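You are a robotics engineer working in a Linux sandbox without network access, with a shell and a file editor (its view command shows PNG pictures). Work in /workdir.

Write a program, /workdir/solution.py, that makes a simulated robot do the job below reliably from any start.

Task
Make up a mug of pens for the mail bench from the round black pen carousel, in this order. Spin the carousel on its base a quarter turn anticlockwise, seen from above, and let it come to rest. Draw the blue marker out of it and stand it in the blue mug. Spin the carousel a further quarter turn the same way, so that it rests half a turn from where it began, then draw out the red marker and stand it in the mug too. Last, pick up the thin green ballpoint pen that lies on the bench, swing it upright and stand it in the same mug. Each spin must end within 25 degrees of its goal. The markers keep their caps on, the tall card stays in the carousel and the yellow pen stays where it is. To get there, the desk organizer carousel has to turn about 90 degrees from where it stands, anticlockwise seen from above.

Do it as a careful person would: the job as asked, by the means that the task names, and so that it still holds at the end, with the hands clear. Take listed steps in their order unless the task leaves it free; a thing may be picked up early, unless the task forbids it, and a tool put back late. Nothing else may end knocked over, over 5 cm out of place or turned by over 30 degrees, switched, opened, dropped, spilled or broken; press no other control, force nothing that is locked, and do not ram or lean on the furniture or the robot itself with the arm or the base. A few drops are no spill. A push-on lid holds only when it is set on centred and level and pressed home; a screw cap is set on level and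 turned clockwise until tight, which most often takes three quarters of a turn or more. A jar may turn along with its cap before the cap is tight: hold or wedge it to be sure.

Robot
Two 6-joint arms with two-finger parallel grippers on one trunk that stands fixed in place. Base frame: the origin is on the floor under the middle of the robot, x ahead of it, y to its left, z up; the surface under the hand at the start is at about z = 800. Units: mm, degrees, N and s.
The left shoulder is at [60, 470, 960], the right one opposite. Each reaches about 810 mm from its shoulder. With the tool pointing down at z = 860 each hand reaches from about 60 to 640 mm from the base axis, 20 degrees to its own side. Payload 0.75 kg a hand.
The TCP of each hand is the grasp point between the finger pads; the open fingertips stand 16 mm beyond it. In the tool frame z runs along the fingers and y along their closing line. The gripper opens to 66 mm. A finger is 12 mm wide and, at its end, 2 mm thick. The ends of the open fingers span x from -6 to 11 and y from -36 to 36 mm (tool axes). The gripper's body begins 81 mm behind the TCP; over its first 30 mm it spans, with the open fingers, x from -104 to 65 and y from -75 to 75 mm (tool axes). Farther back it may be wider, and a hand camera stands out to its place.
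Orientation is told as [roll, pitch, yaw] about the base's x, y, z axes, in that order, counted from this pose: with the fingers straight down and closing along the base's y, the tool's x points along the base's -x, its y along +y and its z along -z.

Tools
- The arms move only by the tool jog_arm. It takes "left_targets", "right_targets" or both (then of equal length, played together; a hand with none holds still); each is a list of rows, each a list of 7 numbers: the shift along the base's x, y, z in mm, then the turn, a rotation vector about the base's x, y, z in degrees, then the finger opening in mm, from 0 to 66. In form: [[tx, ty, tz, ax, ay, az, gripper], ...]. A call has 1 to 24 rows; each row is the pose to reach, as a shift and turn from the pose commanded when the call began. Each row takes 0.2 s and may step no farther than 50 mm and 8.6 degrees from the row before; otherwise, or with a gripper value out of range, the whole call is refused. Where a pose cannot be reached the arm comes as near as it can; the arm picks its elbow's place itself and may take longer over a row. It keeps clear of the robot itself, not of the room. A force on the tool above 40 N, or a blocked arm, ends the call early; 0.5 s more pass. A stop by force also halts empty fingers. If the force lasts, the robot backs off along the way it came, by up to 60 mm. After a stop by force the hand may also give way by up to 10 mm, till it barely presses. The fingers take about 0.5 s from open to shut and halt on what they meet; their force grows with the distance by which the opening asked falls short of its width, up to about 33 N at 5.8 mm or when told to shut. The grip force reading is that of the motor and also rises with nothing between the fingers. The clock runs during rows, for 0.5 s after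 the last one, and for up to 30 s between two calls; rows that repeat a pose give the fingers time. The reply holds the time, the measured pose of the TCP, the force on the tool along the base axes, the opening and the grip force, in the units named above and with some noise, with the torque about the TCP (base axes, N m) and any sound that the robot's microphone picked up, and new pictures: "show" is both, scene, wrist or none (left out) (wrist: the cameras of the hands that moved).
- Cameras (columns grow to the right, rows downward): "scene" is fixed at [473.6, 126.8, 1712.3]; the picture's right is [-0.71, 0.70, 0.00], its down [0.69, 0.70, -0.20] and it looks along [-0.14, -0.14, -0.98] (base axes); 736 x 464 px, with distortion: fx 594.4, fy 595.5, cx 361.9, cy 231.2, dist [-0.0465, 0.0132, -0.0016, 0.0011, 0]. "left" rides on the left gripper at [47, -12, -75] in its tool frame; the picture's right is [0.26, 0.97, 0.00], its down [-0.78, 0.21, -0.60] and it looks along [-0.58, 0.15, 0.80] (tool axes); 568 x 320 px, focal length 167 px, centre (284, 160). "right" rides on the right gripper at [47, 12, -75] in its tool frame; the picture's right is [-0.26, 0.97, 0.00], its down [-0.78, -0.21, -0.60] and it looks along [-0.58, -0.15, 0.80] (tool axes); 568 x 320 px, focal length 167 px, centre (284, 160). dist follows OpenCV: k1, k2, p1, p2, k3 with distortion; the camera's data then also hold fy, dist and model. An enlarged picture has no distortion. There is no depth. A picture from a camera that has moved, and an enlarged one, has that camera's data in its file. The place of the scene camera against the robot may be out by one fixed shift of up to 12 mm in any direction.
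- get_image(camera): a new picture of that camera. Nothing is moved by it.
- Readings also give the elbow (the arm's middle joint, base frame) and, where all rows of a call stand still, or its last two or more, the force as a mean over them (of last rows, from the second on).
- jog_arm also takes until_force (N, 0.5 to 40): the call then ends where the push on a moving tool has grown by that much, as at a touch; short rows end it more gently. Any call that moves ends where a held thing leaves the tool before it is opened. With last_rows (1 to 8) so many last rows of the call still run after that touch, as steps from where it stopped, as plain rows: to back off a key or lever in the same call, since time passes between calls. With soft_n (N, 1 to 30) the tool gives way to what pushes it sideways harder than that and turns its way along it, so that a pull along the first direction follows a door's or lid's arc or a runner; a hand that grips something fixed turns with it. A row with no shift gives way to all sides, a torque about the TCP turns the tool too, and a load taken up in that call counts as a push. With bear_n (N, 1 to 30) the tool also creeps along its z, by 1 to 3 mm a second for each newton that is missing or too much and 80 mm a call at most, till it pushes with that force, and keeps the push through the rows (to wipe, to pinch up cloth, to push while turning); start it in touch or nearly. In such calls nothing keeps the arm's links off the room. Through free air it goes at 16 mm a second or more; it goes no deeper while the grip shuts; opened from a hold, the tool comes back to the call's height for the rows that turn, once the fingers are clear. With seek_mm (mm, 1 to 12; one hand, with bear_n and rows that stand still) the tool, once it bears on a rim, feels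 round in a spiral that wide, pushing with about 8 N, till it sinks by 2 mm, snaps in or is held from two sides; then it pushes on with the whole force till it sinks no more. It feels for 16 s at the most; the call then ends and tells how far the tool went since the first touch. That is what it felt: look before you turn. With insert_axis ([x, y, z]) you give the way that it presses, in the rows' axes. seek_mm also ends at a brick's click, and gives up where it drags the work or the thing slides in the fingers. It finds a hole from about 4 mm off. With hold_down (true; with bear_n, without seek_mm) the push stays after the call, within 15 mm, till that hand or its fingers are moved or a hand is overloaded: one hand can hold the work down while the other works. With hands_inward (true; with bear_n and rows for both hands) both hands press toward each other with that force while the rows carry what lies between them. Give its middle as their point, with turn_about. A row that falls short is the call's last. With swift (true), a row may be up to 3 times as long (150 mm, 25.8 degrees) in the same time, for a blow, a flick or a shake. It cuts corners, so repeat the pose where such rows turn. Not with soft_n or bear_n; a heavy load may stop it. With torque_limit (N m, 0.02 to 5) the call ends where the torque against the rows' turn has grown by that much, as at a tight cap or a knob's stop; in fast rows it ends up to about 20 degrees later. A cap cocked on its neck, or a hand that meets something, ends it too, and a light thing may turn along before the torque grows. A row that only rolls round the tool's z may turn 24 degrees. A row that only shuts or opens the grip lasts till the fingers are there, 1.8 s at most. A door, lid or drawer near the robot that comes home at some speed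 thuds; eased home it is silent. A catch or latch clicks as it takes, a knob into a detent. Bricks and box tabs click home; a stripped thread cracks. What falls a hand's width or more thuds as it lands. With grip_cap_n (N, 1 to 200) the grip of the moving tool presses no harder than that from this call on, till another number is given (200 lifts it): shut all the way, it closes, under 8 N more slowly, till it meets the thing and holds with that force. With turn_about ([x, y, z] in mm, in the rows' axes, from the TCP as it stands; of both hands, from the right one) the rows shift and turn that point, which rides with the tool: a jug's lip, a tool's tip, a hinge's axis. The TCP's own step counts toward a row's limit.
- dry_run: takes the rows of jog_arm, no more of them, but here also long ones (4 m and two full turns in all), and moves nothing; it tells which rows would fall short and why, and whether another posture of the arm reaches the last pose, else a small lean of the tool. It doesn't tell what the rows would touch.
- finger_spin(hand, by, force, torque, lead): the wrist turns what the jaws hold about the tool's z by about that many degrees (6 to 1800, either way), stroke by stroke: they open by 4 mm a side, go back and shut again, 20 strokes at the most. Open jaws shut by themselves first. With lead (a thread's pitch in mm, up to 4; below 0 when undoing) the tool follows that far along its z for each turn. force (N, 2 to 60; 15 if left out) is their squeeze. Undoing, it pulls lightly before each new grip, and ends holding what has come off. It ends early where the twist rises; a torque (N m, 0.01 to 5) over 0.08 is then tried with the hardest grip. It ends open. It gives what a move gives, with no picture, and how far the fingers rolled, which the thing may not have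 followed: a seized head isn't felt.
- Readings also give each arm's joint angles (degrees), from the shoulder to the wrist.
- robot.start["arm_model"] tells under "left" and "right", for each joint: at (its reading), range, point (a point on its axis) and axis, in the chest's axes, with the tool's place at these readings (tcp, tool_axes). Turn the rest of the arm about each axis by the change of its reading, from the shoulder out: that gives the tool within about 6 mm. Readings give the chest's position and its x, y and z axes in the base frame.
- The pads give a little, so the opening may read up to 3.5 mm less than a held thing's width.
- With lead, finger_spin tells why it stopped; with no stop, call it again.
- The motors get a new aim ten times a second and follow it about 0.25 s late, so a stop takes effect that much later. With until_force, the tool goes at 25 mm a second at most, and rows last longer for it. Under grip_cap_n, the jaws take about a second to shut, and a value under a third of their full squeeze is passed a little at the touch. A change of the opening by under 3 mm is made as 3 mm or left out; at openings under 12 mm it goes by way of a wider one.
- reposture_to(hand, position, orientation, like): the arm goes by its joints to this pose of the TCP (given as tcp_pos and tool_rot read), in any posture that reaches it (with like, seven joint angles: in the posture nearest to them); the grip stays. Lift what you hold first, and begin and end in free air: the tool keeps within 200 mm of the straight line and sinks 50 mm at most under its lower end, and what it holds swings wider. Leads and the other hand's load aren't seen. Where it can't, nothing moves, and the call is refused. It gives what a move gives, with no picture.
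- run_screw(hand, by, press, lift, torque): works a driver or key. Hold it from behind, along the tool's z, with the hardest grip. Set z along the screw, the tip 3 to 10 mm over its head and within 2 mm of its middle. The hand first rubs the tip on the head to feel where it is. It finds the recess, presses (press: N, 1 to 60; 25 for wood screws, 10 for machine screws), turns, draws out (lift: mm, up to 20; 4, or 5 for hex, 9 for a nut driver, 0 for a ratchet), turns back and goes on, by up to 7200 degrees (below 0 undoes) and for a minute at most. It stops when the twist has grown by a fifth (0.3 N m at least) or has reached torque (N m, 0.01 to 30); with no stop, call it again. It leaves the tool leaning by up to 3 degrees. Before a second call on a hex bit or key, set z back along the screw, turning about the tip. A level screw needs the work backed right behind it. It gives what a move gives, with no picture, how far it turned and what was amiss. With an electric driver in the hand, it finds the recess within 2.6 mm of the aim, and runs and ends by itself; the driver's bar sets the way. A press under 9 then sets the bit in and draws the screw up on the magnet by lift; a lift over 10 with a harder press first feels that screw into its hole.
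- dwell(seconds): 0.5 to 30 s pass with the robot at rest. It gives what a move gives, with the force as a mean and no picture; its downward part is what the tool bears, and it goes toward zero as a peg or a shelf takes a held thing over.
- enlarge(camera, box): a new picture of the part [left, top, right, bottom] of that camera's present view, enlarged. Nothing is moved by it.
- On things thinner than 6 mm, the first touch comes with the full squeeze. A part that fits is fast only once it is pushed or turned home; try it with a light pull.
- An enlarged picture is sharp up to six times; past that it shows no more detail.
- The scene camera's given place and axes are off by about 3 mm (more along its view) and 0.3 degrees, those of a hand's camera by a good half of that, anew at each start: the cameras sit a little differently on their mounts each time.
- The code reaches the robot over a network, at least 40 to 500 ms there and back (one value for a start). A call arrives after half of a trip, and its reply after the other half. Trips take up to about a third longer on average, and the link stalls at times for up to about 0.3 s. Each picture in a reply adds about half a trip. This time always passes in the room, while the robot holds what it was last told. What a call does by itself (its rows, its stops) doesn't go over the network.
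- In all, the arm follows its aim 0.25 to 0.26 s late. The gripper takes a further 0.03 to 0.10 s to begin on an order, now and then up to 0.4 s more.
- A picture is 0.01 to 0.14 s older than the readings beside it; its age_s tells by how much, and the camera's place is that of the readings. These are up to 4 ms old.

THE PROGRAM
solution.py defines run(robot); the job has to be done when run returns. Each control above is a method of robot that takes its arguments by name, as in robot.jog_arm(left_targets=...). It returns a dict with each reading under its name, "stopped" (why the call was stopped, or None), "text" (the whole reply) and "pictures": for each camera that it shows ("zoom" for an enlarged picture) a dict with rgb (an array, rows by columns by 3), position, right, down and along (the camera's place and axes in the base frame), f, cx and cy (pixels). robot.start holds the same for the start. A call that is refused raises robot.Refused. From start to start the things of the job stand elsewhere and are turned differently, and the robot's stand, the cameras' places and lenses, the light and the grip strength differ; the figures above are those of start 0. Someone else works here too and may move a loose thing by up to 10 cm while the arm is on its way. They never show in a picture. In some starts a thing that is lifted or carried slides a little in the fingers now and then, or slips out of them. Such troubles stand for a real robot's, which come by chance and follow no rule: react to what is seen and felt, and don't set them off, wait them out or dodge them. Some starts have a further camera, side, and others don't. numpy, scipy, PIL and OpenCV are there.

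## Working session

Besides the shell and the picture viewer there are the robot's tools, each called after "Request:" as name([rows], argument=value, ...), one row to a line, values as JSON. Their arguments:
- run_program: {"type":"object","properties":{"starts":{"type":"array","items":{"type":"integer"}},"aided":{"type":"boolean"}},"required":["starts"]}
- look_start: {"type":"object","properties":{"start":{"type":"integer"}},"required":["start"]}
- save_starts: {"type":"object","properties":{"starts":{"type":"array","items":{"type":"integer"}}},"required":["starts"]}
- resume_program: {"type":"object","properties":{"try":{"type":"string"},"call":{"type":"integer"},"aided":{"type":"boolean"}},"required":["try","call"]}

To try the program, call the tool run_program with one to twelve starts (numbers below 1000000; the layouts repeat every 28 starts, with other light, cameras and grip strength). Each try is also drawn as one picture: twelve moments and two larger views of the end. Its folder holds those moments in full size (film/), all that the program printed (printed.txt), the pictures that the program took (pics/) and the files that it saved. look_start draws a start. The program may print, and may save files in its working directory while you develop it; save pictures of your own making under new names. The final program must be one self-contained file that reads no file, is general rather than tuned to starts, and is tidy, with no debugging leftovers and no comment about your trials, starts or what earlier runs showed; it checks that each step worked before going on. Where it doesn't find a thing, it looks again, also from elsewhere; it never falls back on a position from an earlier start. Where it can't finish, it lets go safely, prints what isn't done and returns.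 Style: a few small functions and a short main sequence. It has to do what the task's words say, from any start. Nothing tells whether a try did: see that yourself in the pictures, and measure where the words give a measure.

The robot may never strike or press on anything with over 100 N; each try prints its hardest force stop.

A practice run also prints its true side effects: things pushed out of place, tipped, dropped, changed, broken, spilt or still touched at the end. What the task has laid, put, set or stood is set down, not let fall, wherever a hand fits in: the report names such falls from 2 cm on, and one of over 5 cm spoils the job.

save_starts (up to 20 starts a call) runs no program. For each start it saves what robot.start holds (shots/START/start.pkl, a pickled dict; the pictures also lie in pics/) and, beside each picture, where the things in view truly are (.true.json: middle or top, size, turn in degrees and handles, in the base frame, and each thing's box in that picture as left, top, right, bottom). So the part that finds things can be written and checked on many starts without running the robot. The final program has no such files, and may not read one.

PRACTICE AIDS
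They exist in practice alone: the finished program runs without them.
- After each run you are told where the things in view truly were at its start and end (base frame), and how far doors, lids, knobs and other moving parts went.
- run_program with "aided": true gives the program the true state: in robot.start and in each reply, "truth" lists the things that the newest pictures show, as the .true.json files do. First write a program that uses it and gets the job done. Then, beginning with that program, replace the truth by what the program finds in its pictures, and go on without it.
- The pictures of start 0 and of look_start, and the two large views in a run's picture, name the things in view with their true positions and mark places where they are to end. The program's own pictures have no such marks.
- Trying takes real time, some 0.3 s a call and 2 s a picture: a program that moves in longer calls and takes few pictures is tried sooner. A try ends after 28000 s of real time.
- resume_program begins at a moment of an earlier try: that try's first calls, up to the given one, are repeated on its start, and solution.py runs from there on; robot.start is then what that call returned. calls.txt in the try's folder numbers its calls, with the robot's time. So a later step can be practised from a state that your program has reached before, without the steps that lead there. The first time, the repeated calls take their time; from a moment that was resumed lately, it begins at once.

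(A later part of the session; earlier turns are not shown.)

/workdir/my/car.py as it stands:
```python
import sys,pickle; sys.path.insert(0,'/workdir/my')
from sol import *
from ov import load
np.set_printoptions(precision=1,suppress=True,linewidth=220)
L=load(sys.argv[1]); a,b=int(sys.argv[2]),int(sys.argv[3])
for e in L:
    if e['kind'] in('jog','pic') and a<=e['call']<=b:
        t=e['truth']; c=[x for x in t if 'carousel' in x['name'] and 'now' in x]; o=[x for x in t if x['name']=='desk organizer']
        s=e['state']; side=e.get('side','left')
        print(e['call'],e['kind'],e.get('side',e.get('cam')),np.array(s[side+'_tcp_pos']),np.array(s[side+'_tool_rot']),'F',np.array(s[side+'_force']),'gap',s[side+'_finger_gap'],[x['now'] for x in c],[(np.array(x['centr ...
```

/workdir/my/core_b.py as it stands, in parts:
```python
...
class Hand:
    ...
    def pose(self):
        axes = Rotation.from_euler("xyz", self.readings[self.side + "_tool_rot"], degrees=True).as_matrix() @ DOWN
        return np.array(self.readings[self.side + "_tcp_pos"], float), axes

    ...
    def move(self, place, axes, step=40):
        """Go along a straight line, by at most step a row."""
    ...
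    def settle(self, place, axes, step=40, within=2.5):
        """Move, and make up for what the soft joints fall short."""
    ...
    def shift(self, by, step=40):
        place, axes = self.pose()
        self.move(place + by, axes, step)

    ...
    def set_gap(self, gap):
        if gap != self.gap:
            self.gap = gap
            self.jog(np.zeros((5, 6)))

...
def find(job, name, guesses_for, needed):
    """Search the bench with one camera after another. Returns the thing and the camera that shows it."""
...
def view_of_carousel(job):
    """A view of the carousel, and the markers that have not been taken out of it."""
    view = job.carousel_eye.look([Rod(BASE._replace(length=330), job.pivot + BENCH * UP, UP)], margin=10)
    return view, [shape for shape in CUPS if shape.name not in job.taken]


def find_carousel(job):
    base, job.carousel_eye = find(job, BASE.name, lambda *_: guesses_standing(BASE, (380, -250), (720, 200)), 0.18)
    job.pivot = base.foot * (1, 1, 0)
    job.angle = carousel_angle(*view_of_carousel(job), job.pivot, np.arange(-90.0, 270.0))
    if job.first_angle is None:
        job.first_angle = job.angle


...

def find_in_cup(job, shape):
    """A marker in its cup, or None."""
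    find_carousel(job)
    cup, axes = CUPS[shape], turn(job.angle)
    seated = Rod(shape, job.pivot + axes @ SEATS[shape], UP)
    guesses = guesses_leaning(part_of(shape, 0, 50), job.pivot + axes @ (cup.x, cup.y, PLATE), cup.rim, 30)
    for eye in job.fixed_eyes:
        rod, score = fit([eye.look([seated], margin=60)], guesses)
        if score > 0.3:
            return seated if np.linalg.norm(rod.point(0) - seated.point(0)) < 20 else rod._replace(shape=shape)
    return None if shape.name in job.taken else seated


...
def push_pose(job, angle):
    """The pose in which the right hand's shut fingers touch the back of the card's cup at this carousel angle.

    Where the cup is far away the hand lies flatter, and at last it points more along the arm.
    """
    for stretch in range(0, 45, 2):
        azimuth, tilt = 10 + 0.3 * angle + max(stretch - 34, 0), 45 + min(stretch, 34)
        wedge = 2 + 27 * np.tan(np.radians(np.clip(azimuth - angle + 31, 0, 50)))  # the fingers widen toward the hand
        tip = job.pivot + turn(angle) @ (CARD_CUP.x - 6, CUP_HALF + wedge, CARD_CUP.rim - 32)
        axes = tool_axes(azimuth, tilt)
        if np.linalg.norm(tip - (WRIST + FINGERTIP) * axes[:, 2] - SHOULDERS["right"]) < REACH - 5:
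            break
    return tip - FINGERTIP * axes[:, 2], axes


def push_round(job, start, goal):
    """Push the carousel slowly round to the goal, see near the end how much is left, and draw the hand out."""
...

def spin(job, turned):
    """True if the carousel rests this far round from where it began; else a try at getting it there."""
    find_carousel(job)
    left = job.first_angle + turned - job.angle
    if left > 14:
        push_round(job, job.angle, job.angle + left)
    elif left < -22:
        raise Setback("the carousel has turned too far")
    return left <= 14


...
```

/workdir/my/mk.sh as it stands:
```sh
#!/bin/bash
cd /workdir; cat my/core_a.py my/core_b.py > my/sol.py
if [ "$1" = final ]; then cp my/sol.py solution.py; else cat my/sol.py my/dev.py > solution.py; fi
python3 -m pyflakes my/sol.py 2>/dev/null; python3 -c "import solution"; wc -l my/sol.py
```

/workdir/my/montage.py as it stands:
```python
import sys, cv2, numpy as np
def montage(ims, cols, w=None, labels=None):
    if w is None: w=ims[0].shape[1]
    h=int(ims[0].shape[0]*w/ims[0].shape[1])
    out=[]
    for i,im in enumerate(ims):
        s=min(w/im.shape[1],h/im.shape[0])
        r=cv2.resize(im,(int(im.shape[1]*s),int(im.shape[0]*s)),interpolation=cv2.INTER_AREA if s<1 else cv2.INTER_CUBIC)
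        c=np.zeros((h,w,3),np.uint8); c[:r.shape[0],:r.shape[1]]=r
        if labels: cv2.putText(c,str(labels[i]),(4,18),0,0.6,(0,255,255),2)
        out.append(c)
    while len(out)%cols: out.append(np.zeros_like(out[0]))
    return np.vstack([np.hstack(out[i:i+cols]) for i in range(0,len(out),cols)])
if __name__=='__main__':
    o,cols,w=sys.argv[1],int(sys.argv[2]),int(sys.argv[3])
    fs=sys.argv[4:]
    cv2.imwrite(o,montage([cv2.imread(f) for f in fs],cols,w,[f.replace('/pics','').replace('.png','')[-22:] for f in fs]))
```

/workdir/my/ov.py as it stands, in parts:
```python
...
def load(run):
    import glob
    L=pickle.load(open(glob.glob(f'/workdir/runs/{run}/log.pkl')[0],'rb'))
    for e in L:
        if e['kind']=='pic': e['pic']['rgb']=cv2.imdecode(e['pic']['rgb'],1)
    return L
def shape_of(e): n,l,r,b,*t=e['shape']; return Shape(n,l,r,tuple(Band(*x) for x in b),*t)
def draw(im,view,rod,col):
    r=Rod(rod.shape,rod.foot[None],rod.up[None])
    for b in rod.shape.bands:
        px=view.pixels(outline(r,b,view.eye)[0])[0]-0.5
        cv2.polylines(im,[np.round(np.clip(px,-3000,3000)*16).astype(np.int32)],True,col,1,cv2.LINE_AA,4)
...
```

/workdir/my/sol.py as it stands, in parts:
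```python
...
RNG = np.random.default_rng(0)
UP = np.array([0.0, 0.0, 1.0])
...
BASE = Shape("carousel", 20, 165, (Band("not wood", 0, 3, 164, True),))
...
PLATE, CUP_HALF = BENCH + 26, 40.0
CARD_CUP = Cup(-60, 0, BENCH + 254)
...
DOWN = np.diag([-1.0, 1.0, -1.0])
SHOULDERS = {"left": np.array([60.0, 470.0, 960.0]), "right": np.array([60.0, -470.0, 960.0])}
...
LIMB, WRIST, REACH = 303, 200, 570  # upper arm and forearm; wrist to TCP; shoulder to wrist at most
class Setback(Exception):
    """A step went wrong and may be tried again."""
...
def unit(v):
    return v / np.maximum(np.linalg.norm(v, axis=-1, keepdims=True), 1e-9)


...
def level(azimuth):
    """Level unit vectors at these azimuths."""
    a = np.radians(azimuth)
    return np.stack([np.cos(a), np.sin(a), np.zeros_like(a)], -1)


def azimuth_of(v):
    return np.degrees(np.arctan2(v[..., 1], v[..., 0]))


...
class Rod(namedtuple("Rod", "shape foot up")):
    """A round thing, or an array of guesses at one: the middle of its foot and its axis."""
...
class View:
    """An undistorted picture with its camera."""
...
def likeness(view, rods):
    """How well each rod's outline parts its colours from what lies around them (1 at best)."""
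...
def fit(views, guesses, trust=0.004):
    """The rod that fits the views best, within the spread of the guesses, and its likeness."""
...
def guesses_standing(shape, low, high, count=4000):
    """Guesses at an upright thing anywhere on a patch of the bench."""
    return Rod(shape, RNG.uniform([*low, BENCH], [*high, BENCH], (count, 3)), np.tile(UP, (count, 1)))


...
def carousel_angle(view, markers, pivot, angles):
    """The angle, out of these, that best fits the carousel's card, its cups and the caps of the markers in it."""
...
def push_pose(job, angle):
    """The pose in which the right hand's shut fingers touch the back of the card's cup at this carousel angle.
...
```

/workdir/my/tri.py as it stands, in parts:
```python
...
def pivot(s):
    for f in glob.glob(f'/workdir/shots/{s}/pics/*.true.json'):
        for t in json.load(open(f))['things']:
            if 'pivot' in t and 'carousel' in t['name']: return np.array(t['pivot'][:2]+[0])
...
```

```bash
cd /workdir; python3 - <<'EOF'
import sys,pickle,glob,os; sys.path.insert(0,'my')
from sol import *
np.set_printoptions(precision=0,suppress=True,linewidth=220)
for run in sorted(sum((glob.glob(f'/workdir/runs/{p}*') for p in ('016','017','018')),[])):
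    L=pickle.load(open(run+'/log.pkl','rb')); out=[]; piv=None
    for e in L:
        if e['kind']=='fit' and e['shape'][0]=='carousel':
            if e['who']=='find': piv=e['foot']; s0=e['score']
            else: out.append(f"{np.linalg.norm((e['foot']-piv)[:2]):.0f}/{e['score']:.2f}")
    print(os.path.basename(run),f"{s0:.2f}",' '.join(out))
class J: pass
for p in ((530,-30),(580,-30),(530,20),(580,20),(590,30)):
    j=J(); j.pivot=np.array([*p,0.]); pl,ax=push_pose(j,0); pl=pl+25*level(90)
    print(p,pl,np.degrees(np.arccos(-ax[2,2])).round(),azimuth_of(ax[:,2]).round(),np.linalg.norm(pl-WRIST*ax[:,2]-SHOULDERS['right']).round())
EOF
grep -B4 -A8 Setback runs/018_start1111/printed.txt | cut -c1-150
```

```text
016_start1003 0.54 1/0.63 2/0.40 1/0.49 1/0.50
016_start20417 0.42 1/0.48 1/0.48 1/0.47 1/0.50
016_start21 0.67 1/0.53 1/0.64 1/0.56 1/0.61
016_start27 0.58 1/0.62 1/0.60 1/0.60 1/0.56
016_start301288 0.70 0/0.71 1/0.67 1/0.81 1/0.61
016_start43 0.69 0/0.56 0/0.51 0/0.59 0/0.48
016_start47 0.28 1/0.36 3/0.34 1/0.39 5/0.33 1/0.35 1/0.34
016_start480022 0.77 2/0.68 2/0.62 0/0.63 1/0.60
016_start5150 0.63 3/0.29 1/0.64 1/0.63 1/0.66
016_start64123 0.83 1/0.78 1/0.65 0/0.72 0/0.64
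016_start777001 0.84 0/0.76 0/0.62 0/0.78 0/0.77
016_start912345 0.72 0/0.61 0/0.71 0/0.69 0/0.79
017_start0 0.58 0/0.73 0/0.66 0/0.70 0/0.70 0/0.62 0/0.63
017_start1 0.66 0/0.53 2/0.50 2/0.52 1/0.52 1/0.50 2/0.48
017_start10 0.24 0/0.41 1/0.34 1/0.40 0/0.39 0/0.28
017_start11 0.62 3/0.40 13/0.61 14/0.44 1/0.49 1/0.57 0/0.54
017_start2 0.62 1/0.42 1/0.70 1/0.67 1/0.66 1/0.64 1/0.64 1/0.65
017_start5 0.30 0/0.49 1/0.39 1/0.44 1/0.43 1/0.28 0/0.32
018_start101 0.53 1/0.53 0/0.52 0/0.52 0/0.51 1/0.54 1/0.53
018_start1010 0.68 0/0.69 0/0.69 0/0.74 0/0.73 0/0.65 1/0.68
018_start1111 0.32 0/0.40 1/0.31 0/0.31 1/0.31 0/0.23 1/0.30 50/0.27
018_start1212 0.79 1/0.57 0/0.72 0/0.70 0/0.70 1/0.60 0/0.60
018_start202 0.70 0/0.52 10/0.59 10/0.49 0/0.57 0/0.55 0/0.61
018_start303 0.27 1/0.37 2/0.35 2/0.40 1/0.40 3/0.27 3/0.29
018_start404 0.41 0/0.49 0/0.51 0/0.48 0/0.50 0/0.29 0/0.37
018_start505 0.59 1/0.52 1/0.48 1/0.53 0/0.54 1/0.50 1/0.43
018_start606 0.64 0/0.77 1/0.53 0/0.70 0/0.68 0/0.56 0/0.49
018_start707 0.62 1/0.55 17/0.47 16/0.43 1/0.45 1/0.50 1/0.43
018_start808 0.29 0/0.52 1/0.41 0/0.45 1/0.48 0/0.38 1/0.33
018_start909 0.61 1/0.53 0/0.53 0/0.54 1/0.54 1/0.56 1/0.47
(530, -30) [ 451.   58. 1032.] 53.0 10.0 585.0
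(580, -30) [ 500.   58. 1029.] 63.0 10.0 585.0
(530, 20) [ 449.  108. 1025.] 79.0 10.0 587.0
(580, 20) [ 499.  114. 1025.] 79.0 20.0 585.0
(590, 30) [ 509.  124. 1025.] 79.0 20.0 598.0
  [109] angle 156 true []
  [112] watch_carousel scene carousel    s=0.30 foot [582.1 -28.4 800. ] up% [  0.   0. 100.] 
  [112] angle 168 true []
  [114] watch_carousel scene carousel    s=0.27 foot [538.1  -6.4 800. ] up% [  0.   0. 100.] 
Setback while trying to spin the carousel on to half a turn: the carousel is not where it was
  [119] find          scene carousel    s=0.35 foot [582.8 -29.5 800. ] up% [  0.   0. 100.] 
  [120] find          scene carousel    s=0.32 foot [583.1 -29.2 800. ] up% [  0.   0. 100.] 
  [121] angle 176 true []
  [121] t=175.6 >survey_mug
  [122] find          scene mug         s=0.67 foot [438.9 279.3 800. ] up% [  0.   0. 100.] 
  [123] find          scene mug         s=0.54 foot [438.5 280.9 800. ] up% [  0.   0. 100.] 
  [126] view_of_mug   right mug         s=0.79 foot [439.1 297.2 841.4] up% [-4.1  2.2 99.9] 
  [128] view_of_mug   right mug         s=0.75 foot [434.4 262.3 782.4] up% [-5.7  9.  99.4] 
```

```bash
cd /workdir; python3 - <<'EOF'
import sys; sys.path.insert(0,'my')
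from ov import *
ims=[];labs=[]
for run,calls in (('018_start1111',(112,114,119,120)),('018_start303',(221,222)),('018_start808',(224,225))):
    L=load(run)
    for e in L:
        if e['kind']=='pic' and e['call'] in calls:
            im=e['pic']['rgb'][...,::-1].copy(); v=View(e['pic']); lab=f"{run} {e['call']}"
            for f in L:
                if f['kind']=='fit' and f['call']==e['call']: draw(im,v,Rod(shape_of(f),f['foot'],f['up']),(0,255,255)); lab+=f" {f['score']:.2f}"
            ims.append(im); labs.append(lab)
            if e['call'] in (114,222,225,120): ims.append(cv2.cvtColor((v.maps['not wood']*255).astype(np.uint8),cv2.COLOR_GRAY2BGR)); labs.append('')
cv2.imwrite('/tmp/ov.png',montage(ims,3,560,labs))
EOF
```

```text
(no output)
```

View /tmp/ov.png

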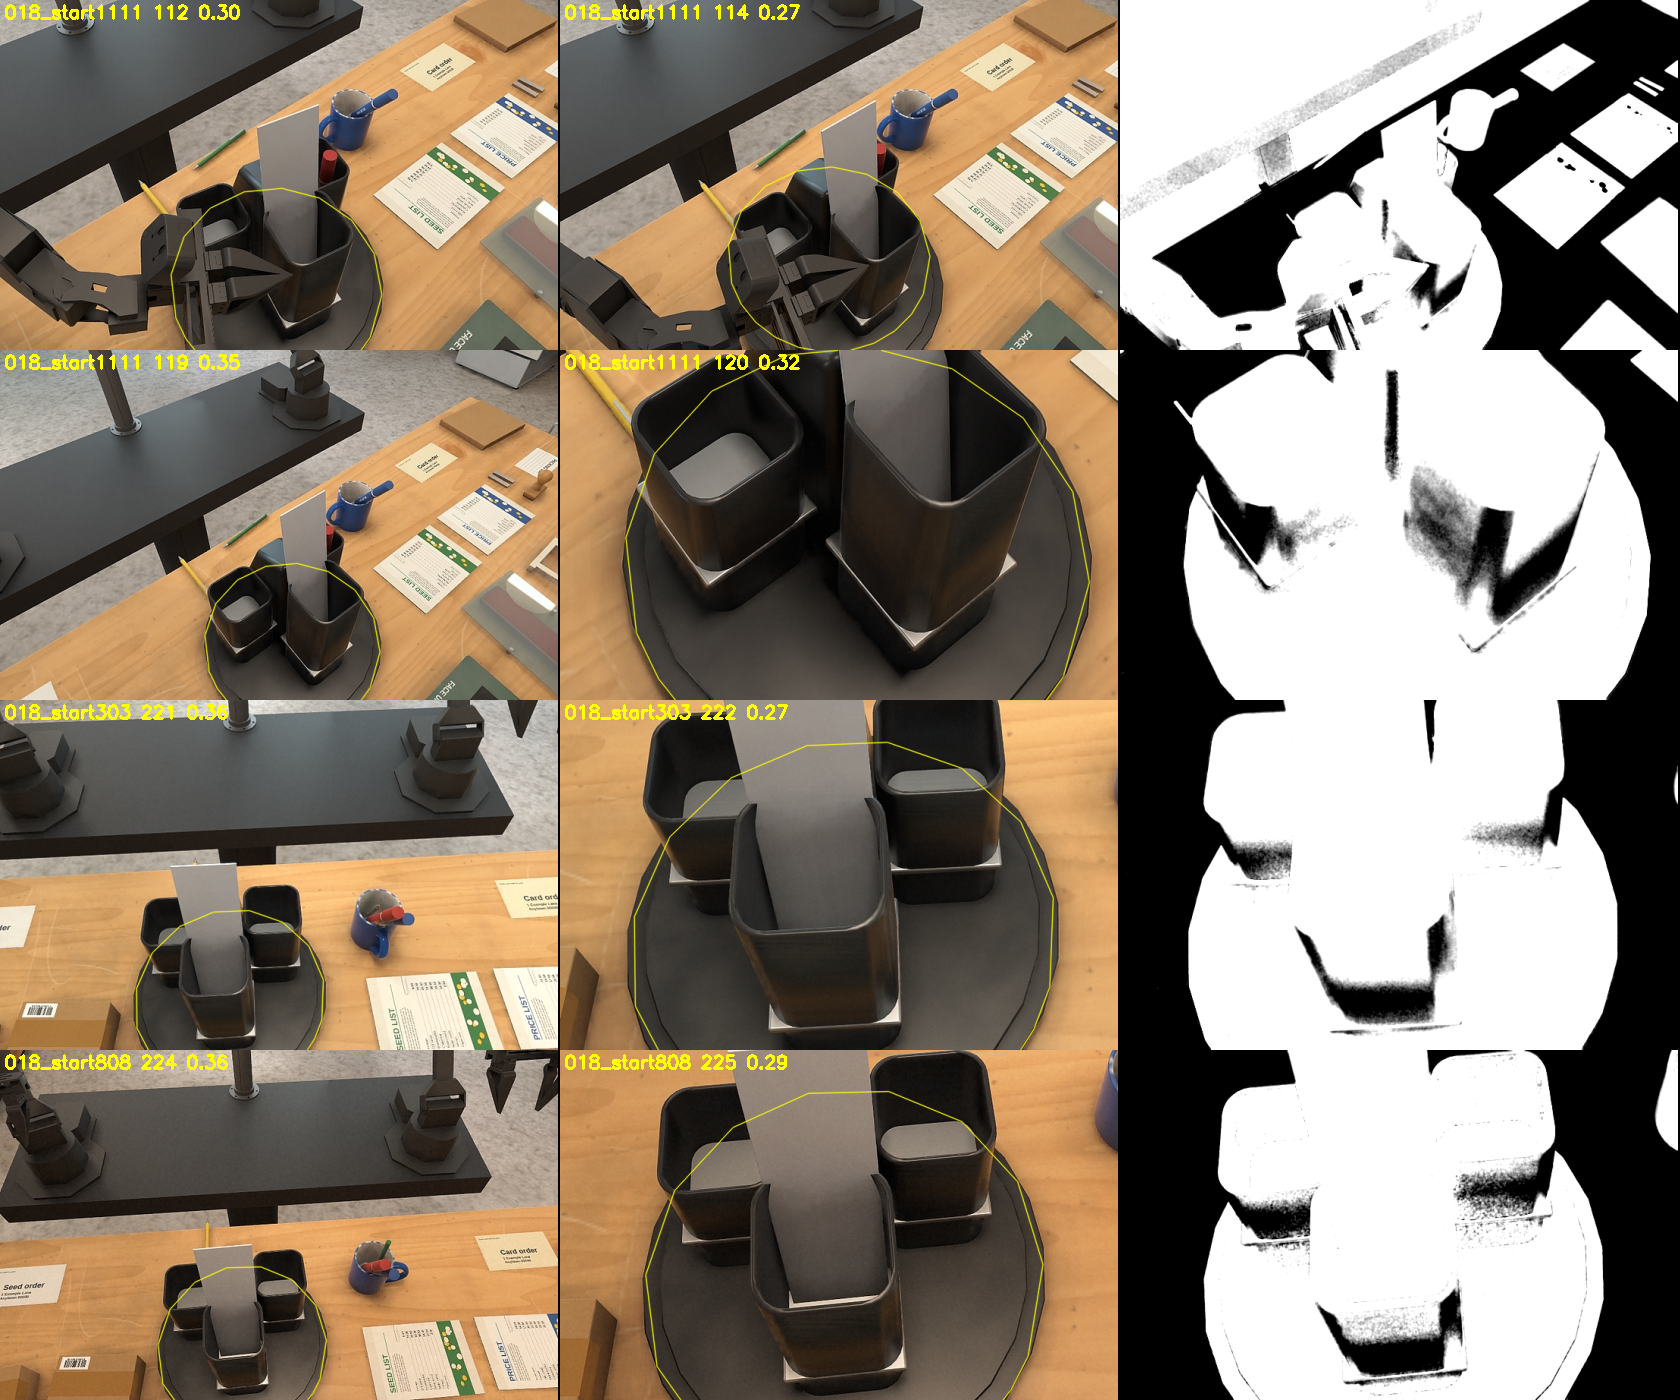

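```bash
cd /workdir; cat > my/t_rival.py <<'EOF'
import sys,glob,os; sys.path.insert(0,'/workdir/my')
from ov import *
g=np.stack(np.meshgrid(np.arange(-120,121,3.),np.arange(-120,121,3.)),-1).reshape(-1,2)
far=np.linalg.norm(g,axis=1)>22
for run in sorted(sum((glob.glob(f'/workdir/runs/{p}*') for p in sys.argv[1:]),[])):
    L=load(os.path.basename(run)); out=[]
    pics={e['call']:e for e in L if e['kind']=='pic'}
    fits=[e for e in L if e['kind']=='fit' and e['shape'][0]=='carousel' and e['who']=='find']
    for f in (fits[0],fits[2],fits[6],fits[-2]):
        v=View(pics[f['call']]['pic'])
        s=likeness(v,Rod(BASE,f['foot']+np.c_[g,0*g[:,0]],np.tile(UP,(len(g),1))))
        out.append(f"{s[~far].max():.2f}-{s[far].max():.2f}")
    print(os.path.basename(run),' '.join(out),flush=True)
EOF
(OMP_NUM_THREADS=1 python3 my/t_rival.py 015 016 > /tmp/r1.txt &  OMP_NUM_THREADS=1 python3 my/t_rival.py 014 017 018 > /tmp/r2.txt; wait); cat /tmp/r1.txt /tmp/r2.txt
```

```text
015_start21 0.71-0.27 0.74-0.31 0.74-0.31 0.79-0.23
015_start22 0.48-0.24 0.51-0.26 0.51-0.26 0.53-0.27
015_start23 0.67-0.19 0.64-0.23 0.63-0.24 0.67-0.19
015_start24 0.70-0.25 0.72-0.21 0.71-0.22 0.69-0.30
015_start25 0.55-0.19 0.38-0.24 0.38-0.24 0.32-0.23
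015_start26 0.75-0.24 0.73-0.28 0.73-0.28 0.78-0.25
015_start27 0.71-0.21 0.68-0.23 0.68-0.24 0.60-0.28
015_start43 0.65-0.25 0.66-0.29 0.66-0.29 0.68-0.28
015_start44 0.77-0.22 0.86-0.20 0.87-0.20 0.78-0.28
015_start47 0.44-0.26 0.37-0.24 0.37-0.24 0.34-0.28
016_start1003 0.62-0.22 0.56-0.35 0.57-0.35 0.54-0.27
016_start20417 0.50-0.21 0.48-0.24 0.49-0.24 0.42-0.26
016_start21 0.71-0.27 0.74-0.31 0.74-0.31 0.80-0.23
016_start27 0.71-0.21 0.70-0.24 0.70-0.24 0.60-0.29
016_start301288 0.77-0.22 0.88-0.23 0.88-0.24 0.81-0.25
016_start43 0.65-0.25 0.66-0.29 0.65-0.30 0.67-0.28
016_start47 0.44-0.26 0.46-0.23 0.46-0.20 0.44-0.28
016_start480022 0.78-0.25 0.73-0.29 0.73-0.29 0.80-0.25
016_start5150 0.64-0.21 0.65-0.22 0.64-0.22 0.63-0.27
016_start64123 0.85-0.29 0.78-0.26 0.78-0.27 0.82-0.28
016_start777001 0.75-0.26 0.77-0.30 0.77-0.30 0.83-0.26
016_start912345 0.75-0.24 0.72-0.22 0.72-0.23 0.74-0.23
014_start14 0.52-0.24 0.52-0.26 0.52-0.26 0.48-0.26
014_start15 0.70-0.24 0.77-0.22 0.76-0.23 0.69-0.27
014_start16 0.76-0.24 0.86-0.21 0.86-0.21 0.77-0.28
014_start17 0.47-0.22 0.44-0.27 0.43-0.28 0.41-0.26
014_start18 0.69-0.29 0.69-0.29 0.69-0.27 0.69-0.23
014_start19 0.69-0.23 0.75-0.23 0.74-0.24 0.75-0.24
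014_start20 0.65-0.22 0.64-0.25 0.64-0.25 0.62-0.32
017_start0 0.85-0.25 0.84-0.26 0.84-0.26 0.76-0.26
017_start1 0.70-0.23 0.70-0.23 0.70-0.23 0.65-0.25
017_start10 0.44-0.19 0.41-0.22 0.41-0.21 0.30-0.20
017_start11 0.69-0.24 0.68-0.23 0.67-0.23 0.74-0.23
017_start2 0.58-0.21 0.62-0.24 0.60-0.24 0.55-0.23
017_start5 0.50-0.23 0.44-0.24 0.44-0.24 0.34-0.23
018_start101 0.51-0.22 0.48-0.21 0.48-0.21 0.50-0.21
018_start1010 0.68-0.26 0.73-0.25 0.72-0.27 0.65-0.25
018_start1111 0.40-0.23 0.30-0.25 0.30-0.25 0.34-0.26
018_start1212 0.74-0.28 0.86-0.20 0.85-0.20 0.77-0.26
018_start202 0.71-0.25 0.72-0.24 0.72-0.23 0.80-0.22
018_start303 0.41-0.19 0.43-0.26 0.43-0.26 0.36-0.19
018_start404 0.50-0.24 0.50-0.26 0.50-0.26 0.49-0.25
018_start505 0.65-0.23 0.66-0.19 0.67-0.19 0.56-0.27
018_start606 0.77-0.23 0.74-0.24 0.75-0.24 0.61-0.32
018_start707 0.71-0.21 0.61-0.23 0.61-0.23 0.59-0.26
018_start808 0.56-0.26 0.47-0.22 0.47-0.23 0.36-0.28
018_start909 0.65-0.23 0.67-0.20 0.67-0.20 0.60-0.28
```

```bash
cd /workdir; python3 - <<'EOF'
import sys,pickle,glob,os; sys.path.insert(0,'my')
from sol import *
np.set_printoptions(precision=0,suppress=True,linewidth=220)
for run in sorted(sum((glob.glob(f'/workdir/runs/{p}*') for p in ('015','016','017','018')),[])):
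    L=pickle.load(open(run+'/log.pkl','rb')); out=[]
    piv=[e['foot'] for e in L if e['kind']=='fit' and e['shape'][0]=='carousel'][1]
    for side in ('right','left'):
        rec=[]
        for e in L:
            if e['kind']=='jog' and e['side']==side:
                s=e['state']; ax=Rotation.from_euler('xyz',s[side+'_tool_rot'],degrees=True).as_matrix()@DOWN
                rec.append((np.linalg.norm(s[side+'_force']),e['call'],np.linalg.norm(np.array(s[side+'_tcp_pos'])-WRIST*ax[:,2]-SHOULDERS[side]),s[side+'_joint angles'][3],s[side+'_joint angles'][5]))
        rec.sort(reverse=True); out.append(' '.join(f"{f:.0f}@{c}(r{r:.0f} e{e:.0f} w{w:.0f})" for f,c,r,e,w in rec[:2]))
    print(os.path.basename(run).ljust(16),piv[:2],' R',out[0],' L',out[1])
EOF
grep -l "stopped\|force" runs/01[4-8]*/printed.txt | head; grep -h "Setback" runs/01[4-68]*/printed.txt | sort | uniq -c
```

```text
015_start21      [533. -32.]  R 27@12(r565 e54 w60) 26@106(r564 e54 w54)  L 29@142(r554 e59 w47) 29@141(r556 e58 w47)
015_start22      [525. -29.]  R 28@109(r559 e57 w53) 28@10(r563 e54 w58)  L 27@138(r603 e22 w75) 25@181(r550 e61 w90)
015_start23      [530. -37.]  R 27@12(r548 e62 w60) 26@102(r562 e55 w54)  L 27@132(r574 e48 w53) 22@49(r534 e68 w44)
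015_start24      [528. -34.]  R 28@101(r559 e56 w53) 27@12(r552 e60 w60)  L 27@131(r576 e47 w59) 26@176(r540 e65 w89)
015_start25      [578.  24.]  R 29@12(r567 e53 w45) 25@152(r570 e51 w66)  L 27@135(r572 e50 w51) 24@54(r541 e65 w50)
015_start26      [528.  18.]  R 28@110(r561 e56 w47) 27@11(r566 e53 w48)  L 20@50(r493 e82 w44) 20@144(r553 e59 w65)
015_start27      [527.  20.]  R 26@11(r563 e55 w56) 25@104(r561 e56 w47)  L 30@137(r592 e36 w81) 22@52(r518 e74 w55)
015_start43      [518. -86.]  R 27@111(r556 e58 w58) 26@10(r550 e61 w62)  L 29@140(r584 e42 w52) 25@51(r564 e54 w75)
015_start44      [578.  20.]  R 29@12(r568 e52 w43) 27@15(r562 e55 w54)  L 31@135(r582 e43 w58) 27@54(r547 e62 w55)
015_start47      [579. -34.]  R 31@96(r571 e50 w66) 27@90(r563 e54 w50)  L 27@47(r576 e48 w54) 21@1(r542 e65 w101)
016_start1003    [531. -23.]  R 30@11(r563 e55 w59) 30@10(r585 e42 w64)  L 25@122(r581 e44 w61) 22@48(r533 e68 w46)
016_start20417   [582. -31.]  R 30@11(r566 e53 w53) 28@10(r585 e42 w56)  L 27@46(r572 e50 w56) 27@132(r575 e48 w42)
016_start21      [533. -32.]  R 30@12(r565 e53 w61) 30@11(r584 e42 w65)  L 30@145(r569 e51 w53) 23@199(r528 e70 w86)
016_start27      [527.  20.]  R 28@10(r586 e40 w59) 28@11(r562 e55 w56)  L 28@129(r583 e42 w73) 18@203(r495 e82 w87)
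016_start301288  [531. -38.]  R 31@11(r567 e52 w62) 31@10(r587 e40 w67)  L 30@138(r592 e35 w67) 23@48(r551 e60 w55)
016_start43      [518. -86.]  R 27@111(r555 e59 w57) 26@11(r533 e68 w59)  L 27@50(r559 e57 w46) 27@140(r590 e37 w54)
016_start47      [579. -34.]  R 30@11(r585 e41 w58) 30@12(r566 e53 w54)  L 30@121(r588 e39 w43) 24@46(r568 e52 w52)
016_start480022  [578. -29.]  R 29@12(r567 e52 w53) 28@11(r583 e42 w57)  L 34@132(r593 e35 w52) 30@49(r572 e50 w56)
016_start5150    [527.  17.]  R 33@11(r566 e53 w58) 32@10(r587 e40 w61)  L 24@142(r564 e54 w64) 19@211(r515 e75 w90)
016_start64123   [527. -29.]  R 31@10(r586 e40 w66) 29@11(r565 e54 w61)  L 28@122(r570 e51 w55) 26@179(r557 e58 w89)
016_start777001  [571. -34.]  R 34@11(r587 e40 w60) 33@12(r567 e52 w56)  L 31@47(r577 e46 w60) 29@133(r588 e39 w50)
016_start912345  [534. -40.]  R 30@10(r581 e44 w65) 30@11(r563 e55 w61)  L 29@142(r566 e53 w49) 25@200(r512 e76 w78)
017_start0       [530. -32.]  R 34@11(r587 e40 w66) 32@12(r565 e53 w61)  L 27@127(r573 e49 w53) 17@50(r474 e88 w46)
017_start1       [581. -33.]  R 32@12(r564 e54 w52) 31@11(r580 e45 w56)  L 33@118(r601 e25 w59) 30@50(r571 e50 w55)
017_start10      [579. -25.]  R 33@11(r589 e39 w57) 32@12(r564 e54 w53)  L 31@113(r593 e35 w51) 28@218(r589 e38 w115)
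017_start11      [576. -27.]  R 34@11(r564 e54 w53) 32@10(r580 e45 w56)  L 36@109(r590 e37 w49) 35@51(r583 e42 w54)
017_start2       [591. -33.]  R 32@11(r565 e54 w51) 30@10(r585 e41 w55)  L 30@201(r579 e45 w38) 29@164(r581 e44 w42)
017_start5       [583. -27.]  R 28@11(r565 e53 w52) 26@10(r587 e40 w57)  L 28@130(r586 e41 w48) 26@50(r570 e51 w51)
018_start101     [539. -43.]  R 35@11(r582 e43 w65) 33@12(r564 e54 w61)  L 28@127(r564 e54 w47) 21@50(r534 e68 w73)
018_start1010    [571. -33.]  R 33@11(r587 e40 w59) 32@12(r565 e54 w54)  L 31@141(r590 e38 w51) 27@51(r575 e48 w57)
018_start1111    [583. -29.]  R 33@10(r588 e39 w57) 31@115(r568 e52 w65)  L 30@143(r584 e42 w46) 28@51(r573 e49 w54)
018_start1212    [525. -39.]  R 30@11(r582 e43 w66) 30@12(r563 e55 w62)  L 29@131(r583 e43 w60) 19@51(r555 e58 w57)
018_start202     [524.  19.]  R 30@12(r565 e53 w59) 28@11(r587 e40 w61)  L 26@126(r571 e50 w68) 17@177(r469 e90 w85)
018_start303     [525. -34.]  R 32@11(r564 e54 w62) 30@10(r585 e41 w67)  L 25@129(r570 e50 w51) 20@1(r543 e64 w101)
018_start404     [574. -28.]  R 33@12(r565 e53 w53) 32@154(r576 e47 w68)  L 29@201(r553 e60 w87) 29@145(r577 e47 w44)
018_start505     [582. -33.]  R 33@11(r584 e42 w56) 30@12(r565 e53 w53)  L 33@140(r581 e44 w44) 28@48(r566 e53 w52)
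018_start606     [579. -21.]  R 31@11(r564 e54 w52) 29@10(r585 e42 w56)  L 33@142(r595 e32 w53) 28@48(r571 e50 w53)
018_start707     [526.  20.]  R 30@11(r584 e42 w59) 27@114(r560 e56 w49)  L 32@151(r583 e43 w69) 19@1(r515 e75 w98)
018_start808     [527. -33.]  R 33@11(r585 e42 w67) 32@12(r566 e53 w62)  L 29@128(r583 e43 w61) 23@180(r550 e61 w94)
018_start909     [528.  19.]  R 32@11(r566 e53 w58) 31@10(r585 e41 w60)  L 28@126(r578 e46 w75) 20@178(r508 e77 w91)
      1 Setback while trying to spin the carousel on to half a turn: the carousel is not where it was
      6 Setback while trying to stand the green pen in the mug: the green pen is not to be seen
      2 Setback while trying to stand the red marker in the mug: the fingers missed the red marker
```

```bash
cd /workdir; python3 my/car.py 015_start47 7 14 | cut -c1-200; echo; python3 my/car.py 016_start47 7 14 | cut -c1-200; grep -A12 "^def push_pose" runs/015_start47/solution.py; grep -A14 "^def push_round" runs/015_start47/solution.py
```

```text
7 jog right [ 263.  -397.9 1105.5] [  0.9 -20.    9.8] F [6.7 5.8 5.5] gap 0.0 [0.0] []
8 jog right [ 406.6   33.5 1019.5] [ -2.8 -72.6  12.7] F [ -5.4 -18.1  -0.6] gap 0.0 [0.0] [(array([580., -30., 810.]), 90.0)]
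9 jog right [ 408.7   39.7 1027.1] [ -1.  -73.2  11.1] F [ -6.4 -19.2  -0.9] gap 0.0 [0.0] [(array([580., -30., 810.]), 90.0)]
10 pic scene [ 262.   478.5 1132.8] [ -0.2 -19.2   0.1] F [ 8.2 -1.1  8.8] gap 66.1 [0.0] [(array([580., -30., 810.]), 90.0)]
11 jog right [ 493.    57.6 1024.6] [  0.8 -73.1   9.8] F [-14.4 -21.5  -1.2] gap 0.0 [0.7] [(array([582., -31., 810.]), 90.0)]
12 jog right [502.5  30.3 999.6] [ -4.1 -59.3  13.3] F [-0.6  1.3 -9. ] gap 0.0 [10.8] [(array([590., -35., 810.]), 91.0)]
13 jog right [ 494.5    2.5 1040.1] [  0.9 -47.   12.5] F [-2.1 -3.  -8.3] gap 0.0 [18.1] [(array([591., -36., 810.]), 92.0)]
14 jog right [ 486.   -22.  1040.1] [  0.4 -45.4  17.7] F [13.3 22.5  4.3] gap 0.0 [28.3] [(array([591., -36., 810.]), 92.0)]

7 jog right [ 262.4 -398.7 1106. ] [  0.5 -20.1  10.2] F [7.9 1.  7.8] gap 0.0 [0.0] []
8 jog right [ 408.6   34.8 1022.7] [ -1.2 -60.5  11.1] F [ -6.5 -19.7  -2.9] gap 0.0 [0.0] [(array([580., -30., 810.]), 90.0)]
9 jog right [ 410.5   38.5 1029.1] [ -0.1 -61.1  10.1] F [ -7.1 -19.6  -2.2] gap 0.0 [0.0] [(array([580., -30., 810.]), 90.0)]
10 pic scene [ 261.6  478.7 1132.2] [ -0.1 -19.3  -0.1] F [ 8.2 -1.1  8.7] gap 66.1 [0.0] [(array([580., -30., 810.]), 90.0)]
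11 jog right [ 497.6   55.8 1027.2] [  0.2 -61.2   9.9] F [-14.6 -26.2  -4.7] gap 0.0 [0.0] [(array([580., -30., 810.]), 90.0)]
12 jog right [ 501.1   32.6 1007.8] [ -2.7 -59.6  12.6] F [13.7 26.7  0.4] gap 0.0 [15.6] [(array([580., -30., 810.]), 90.0)]
13 jog right [ 491.3    3.5 1030.6] [  0.  -46.8  13.6] F [-0.6 -0.2 -8. ] gap 0.0 [26.0] [(array([580., -30., 810.]), 90.0)]
14 jog right [ 486.3  -22.1 1041.7] [  1.  -45.3  17.5] F [ 7.9 14.  -0.3] gap 0.0 [36.3] [(array([580., -30., 810.]), 90.0)]
def push_pose(job, angle, clear=0):
    """The pose in which the right hand's shut fingers touch the back of the card's cup at this carousel angle.

    Where the cup is far away the hand lies flatter, and at last it points more along the arm.
    """
    for stretch in range(0, 45, 2):
        azimuth, tilt = 10 + 0.3 * angle + max(stretch - 34, 0), 45 + min(stretch, 34)
        wedge = 2 + 27 * np.tan(np.radians(np.clip(azimuth - angle + 31, 0, 50)))  # the fingers widen toward the hand
        tip = job.pivot + turn(angle) @ (CARD_CUP.x - 6, CUP_HALF + wedge + clear, CARD_CUP.rim - 32)
        axes = tool_axes(azimuth, tilt)
        if np.linalg.norm(tip - (WRIST + FINGERTIP) * axes[:, 2] - SHOULDERS["right"]) < REACH - 5:
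            break
    return tip - FINGERTIP * axes[:, 2], axes
def push_round(job, start, goal):
    """Push the carousel slowly round to the goal, see near the end how much is left, and draw the hand out."""
    def sweep(first, last):
        for angle in np.linspace(first, last, int(abs(last - first) / 15) + 2)[1:]:
            job.right.move(*push_pose(job, angle), step=5)

    job.right.set_gap(0)
    place, axes = push_pose(job, start, clear=25)
    job.right.settle(place - 90 * unit(axes[:, 2] * (1, 1, 0)), axes, within=8)
    watch_carousel(job, start)
    try:
        job.right.settle(place, axes, step=15, within=8)
        job.right.move(*push_pose(job, start), step=5)
        nearly = max(goal - 20, start)
        sweep(start, nearly)
```

```bash
cd /workdir; cp my/core_a.py my/core_a_v4.py; cp my/core_b.py my/core_b_v4.py
python3 - <<'EOF'
b=open('my/core_b.py').read()
old=b[b.index('def find_carousel(job):'):b.index('def find_in_cup(job, shape):')]
new='''def pivot_in(job, view):
    """Where a view shows the carousel's middle. Its cups can mimic its base, so a move needs clear signs."""
    (near, near_score), (far, far_score) = (
        fit([view], guesses_standing(BASE, job.pivot[:2] - reach, job.pivot[:2] + reach, 2000)) for reach in (15, 120))
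    return (far if far_score > near_score + 0.08 else near).foot * (1, 1, 0)


def find_carousel(job):
    if job.carousel_eye and job.carousel_eye.fixed:
        job.pivot = pivot_in(job, view_of_carousel(job)[0])
    else:
        base, job.carousel_eye = find(job, BASE.name, lambda *_: guesses_standing(BASE, (380, -250), (720, 200)), 0.18)
        job.pivot = base.foot * (1, 1, 0)
    job.angle = carousel_angle(*view_of_carousel(job), job.pivot, np.arange(-90.0, 270.0))
    if job.first_angle is None:
        job.first_angle = job.angle


def watch_carousel(job, expected):
    """With the right hand at the carousel: check that it stands about where it stood, and tell its angle."""
    if not job.carousel_eye.fixed:
        return expected
    view, markers = view_of_carousel(job)
    before, job.pivot = job.pivot, pivot_in(job, view)
    if np.linalg.norm(job.pivot - before) > 25:
        raise Setback("the carousel is not where it was")
    return carousel_angle(view, markers, job.pivot, expected + np.arange(-35.0, 36.0))


'''
b=b.replace(old,new)
b=b.replace("(CARD_CUP.x - 6, CUP_HALF + wedge, CARD_CUP.rim - 32)","(CARD_CUP.x, CUP_HALF + wedge, CARD_CUP.rim - 40)")
old=b[b.index('def push_round(job, start, goal):'):b.index('def spin(job, turned):')]
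new='''def push_round(job, start, goal):
    """Push the carousel slowly round to the goal, seeing on the way how much is left, and draw the hand out."""
    job.right.set_gap(0)
    place, axes = push_pose(job, start)
    place += 25 * level(start + 90)
    job.right.settle(place - 90 * unit(axes[:, 2] * (1, 1, 0)), axes, within=8)
    angle, pushed = watch_carousel(job, start), start
    try:
        job.right.settle(place, axes, step=15, within=8)
        job.right.move(*push_pose(job, start), step=5)
        for _ in range(5):
            angle = watch_carousel(job, angle)
            left = goal - angle
            if left < 6:
                break
            ahead = left - 20 if left > 30 else left
            for share in np.linspace(0, 1, int(ahead / 15) + 2)[1:]:
                job.right.move(*push_pose(job, pushed + share * ahead), step=5)
            angle, pushed = angle + ahead, pushed + ahead
    finally:
        job.right.shift(-90 * unit(job.right.pose()[1][:, 2] * (1, 1, 0)) + 20 * UP, step=15)


'''
b=b.replace(old,new)
open('my/core_b.py','w').write(b)
EOF
my/mk.sh; awk 'length>120' my/sol.py
cat > my/t_pivot.py <<'EOF'
import sys,glob,os; sys.path.insert(0,'/workdir/my')
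from ov import *
class J: pass
for run in sorted(sum((glob.glob(f'/workdir/runs/{p}*') for p in sys.argv[1:]),[])):
    L=load(os.path.basename(run)); out=[]
    pics={e['call']:e for e in L if e['kind']=='pic'}
    fits=[e for e in L if e['kind']=='fit' and e['shape'][0]=='carousel']
    j=J(); seen=set()
    for k,f in enumerate(fits):
        if f['who']=='find':
            if k+1<len(fits) and fits[k+1]['call']==f['call']+1 and fits[k+1]['who']=='find': continue
            piv=f['foot']*(1,1,0); call=f['call']+1
        else: call=f['call']
        v=View(pics[call]['pic']); j.pivot=piv; a=pivot_in(j,v)
        o=f"{np.linalg.norm(a-piv):.0f}"
        if f['who']=='find':
            j.pivot=piv+RNG.uniform(30,100)*level(RNG.uniform(0,360)); o+=f"/{np.linalg.norm(pivot_in(j,v)-piv):.0f}"
        out.append(o)
    print(os.path.basename(run),' '.join(out),flush=True)
EOF
(OMP_NUM_THREADS=1 python3 my/t_pivot.py 015_start25 015_start47 016 017_start10 017_start5 > /tmp/r1.txt &  OMP_NUM_THREADS=1 python3 my/t_pivot.py 018 014_start17 > /tmp/r2.txt; wait); cat /tmp/r1.txt /tmp/r2.txt
```

```text
928 my/sol.py
015_start25 1/1 1 1 0/0 0/0 0/0 0 0 2/2 0/74 0/0
015_start47 0/1 0 12 1/1 2/1 1/10 1 3 5/5 2/2 2/2
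016_start1003 1/1 1 1 1/1 1/1 1/1 1 1 1/1 0/0 0/0
016_start20417 2/2 1 1 1/1 1/1 1/1 1 1 0/0 1/1 0/0
016_start21 1/1 1 1 1/1 1/1 1/1 1 1 1/1 1/1 1/1
016_start27 1/1 1 1 1/1 1/1 1/1 1 1 1/1 1/1 1/1
016_start301288 0/0 0 0 0/0 1/1 1/1 1 1 2/2 1/1 2/2
016_start43 0/0 0 0 1/1 0/0 0/0 0 0 1/1 0/0 1/1
016_start47 0/0 0 1 1/1 0/0 0/0 1 5 1/1 1/1 1/1 1 1 1/1
016_start480022 2/2 2 2 1/1 1/1 0/0 0 1 2/2 2/1 0/0
016_start5150 0/0 3 1 1/1 1/1 1/1 1 1 1/1 1/1 1/1
016_start64123 1/1 1 1 0/0 0/0 0/0 0 0 0/0 1/1 1/1
016_start777001 0/0 0 0 0/0 0/0 0/0 0 0 0/0 0/0 0/0
016_start912345 0/0 0 0 0/0 0/0 0/0 0 0 0/0 0/0 0/0
017_start10 0/0 0 1 1 0/0 0/0 0/0 0 0 0/0 1/1 1/1
017_start5 0/0 0 1 1 0/0 0/0 1/1 1 1 0 3/3 0/0
014_start17 0/0 0 0 0/0 0/0 0/0 0 0 0/0 0/0 0/0
018_start101 1/1 1 0 0 0/1 0/0 1/1 0 1 1 1/1 0/0 0/0
018_start1010 0/0 0 0 0 0/0 0/0 0/0 0 0 1 0/0 0/0 0/0
018_start1111 0/0 0 1 0 0/0 0/0 1/1 1 0 1 0 0/1 0/0 0/1
018_start1212 1/1 1 0 0 0/0 0/0 0/0 0 1 0 0/1 0/0 1/0
018_start202 0/0 0 10 10 0/0 0/1 0/0 0 0 0 0/0 0/0 0/0
018_start303 1/1 1 2 2 1/1 1/1 1/1 1 3 3 0/0 0/0 0/0
018_start404 0/0 0 0 0 0/0 0/0 0/0 0 0 0 1/1 1/1 0/0
018_start505 1/1 1 1 1 1/1 1/1 0/0 0 1 1 1/1 1/0 1/1
018_start606 0/0 0 1 0 0/0 0/0 0/0 0 0 0 0/0 0/0 0/0
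018_start707 0/0 1 16 16 1/1 1/1 1/1 1 1 1 1/1 1/1 1/1
018_start808 0/0 0 1 0 0/0 1/1 1/1 1 0 1 1/1 1/1 1/1
018_start909 1/1 1 0 0 1/1 1/1 1/1 1 1 1 0/0 0/0 0/0
```

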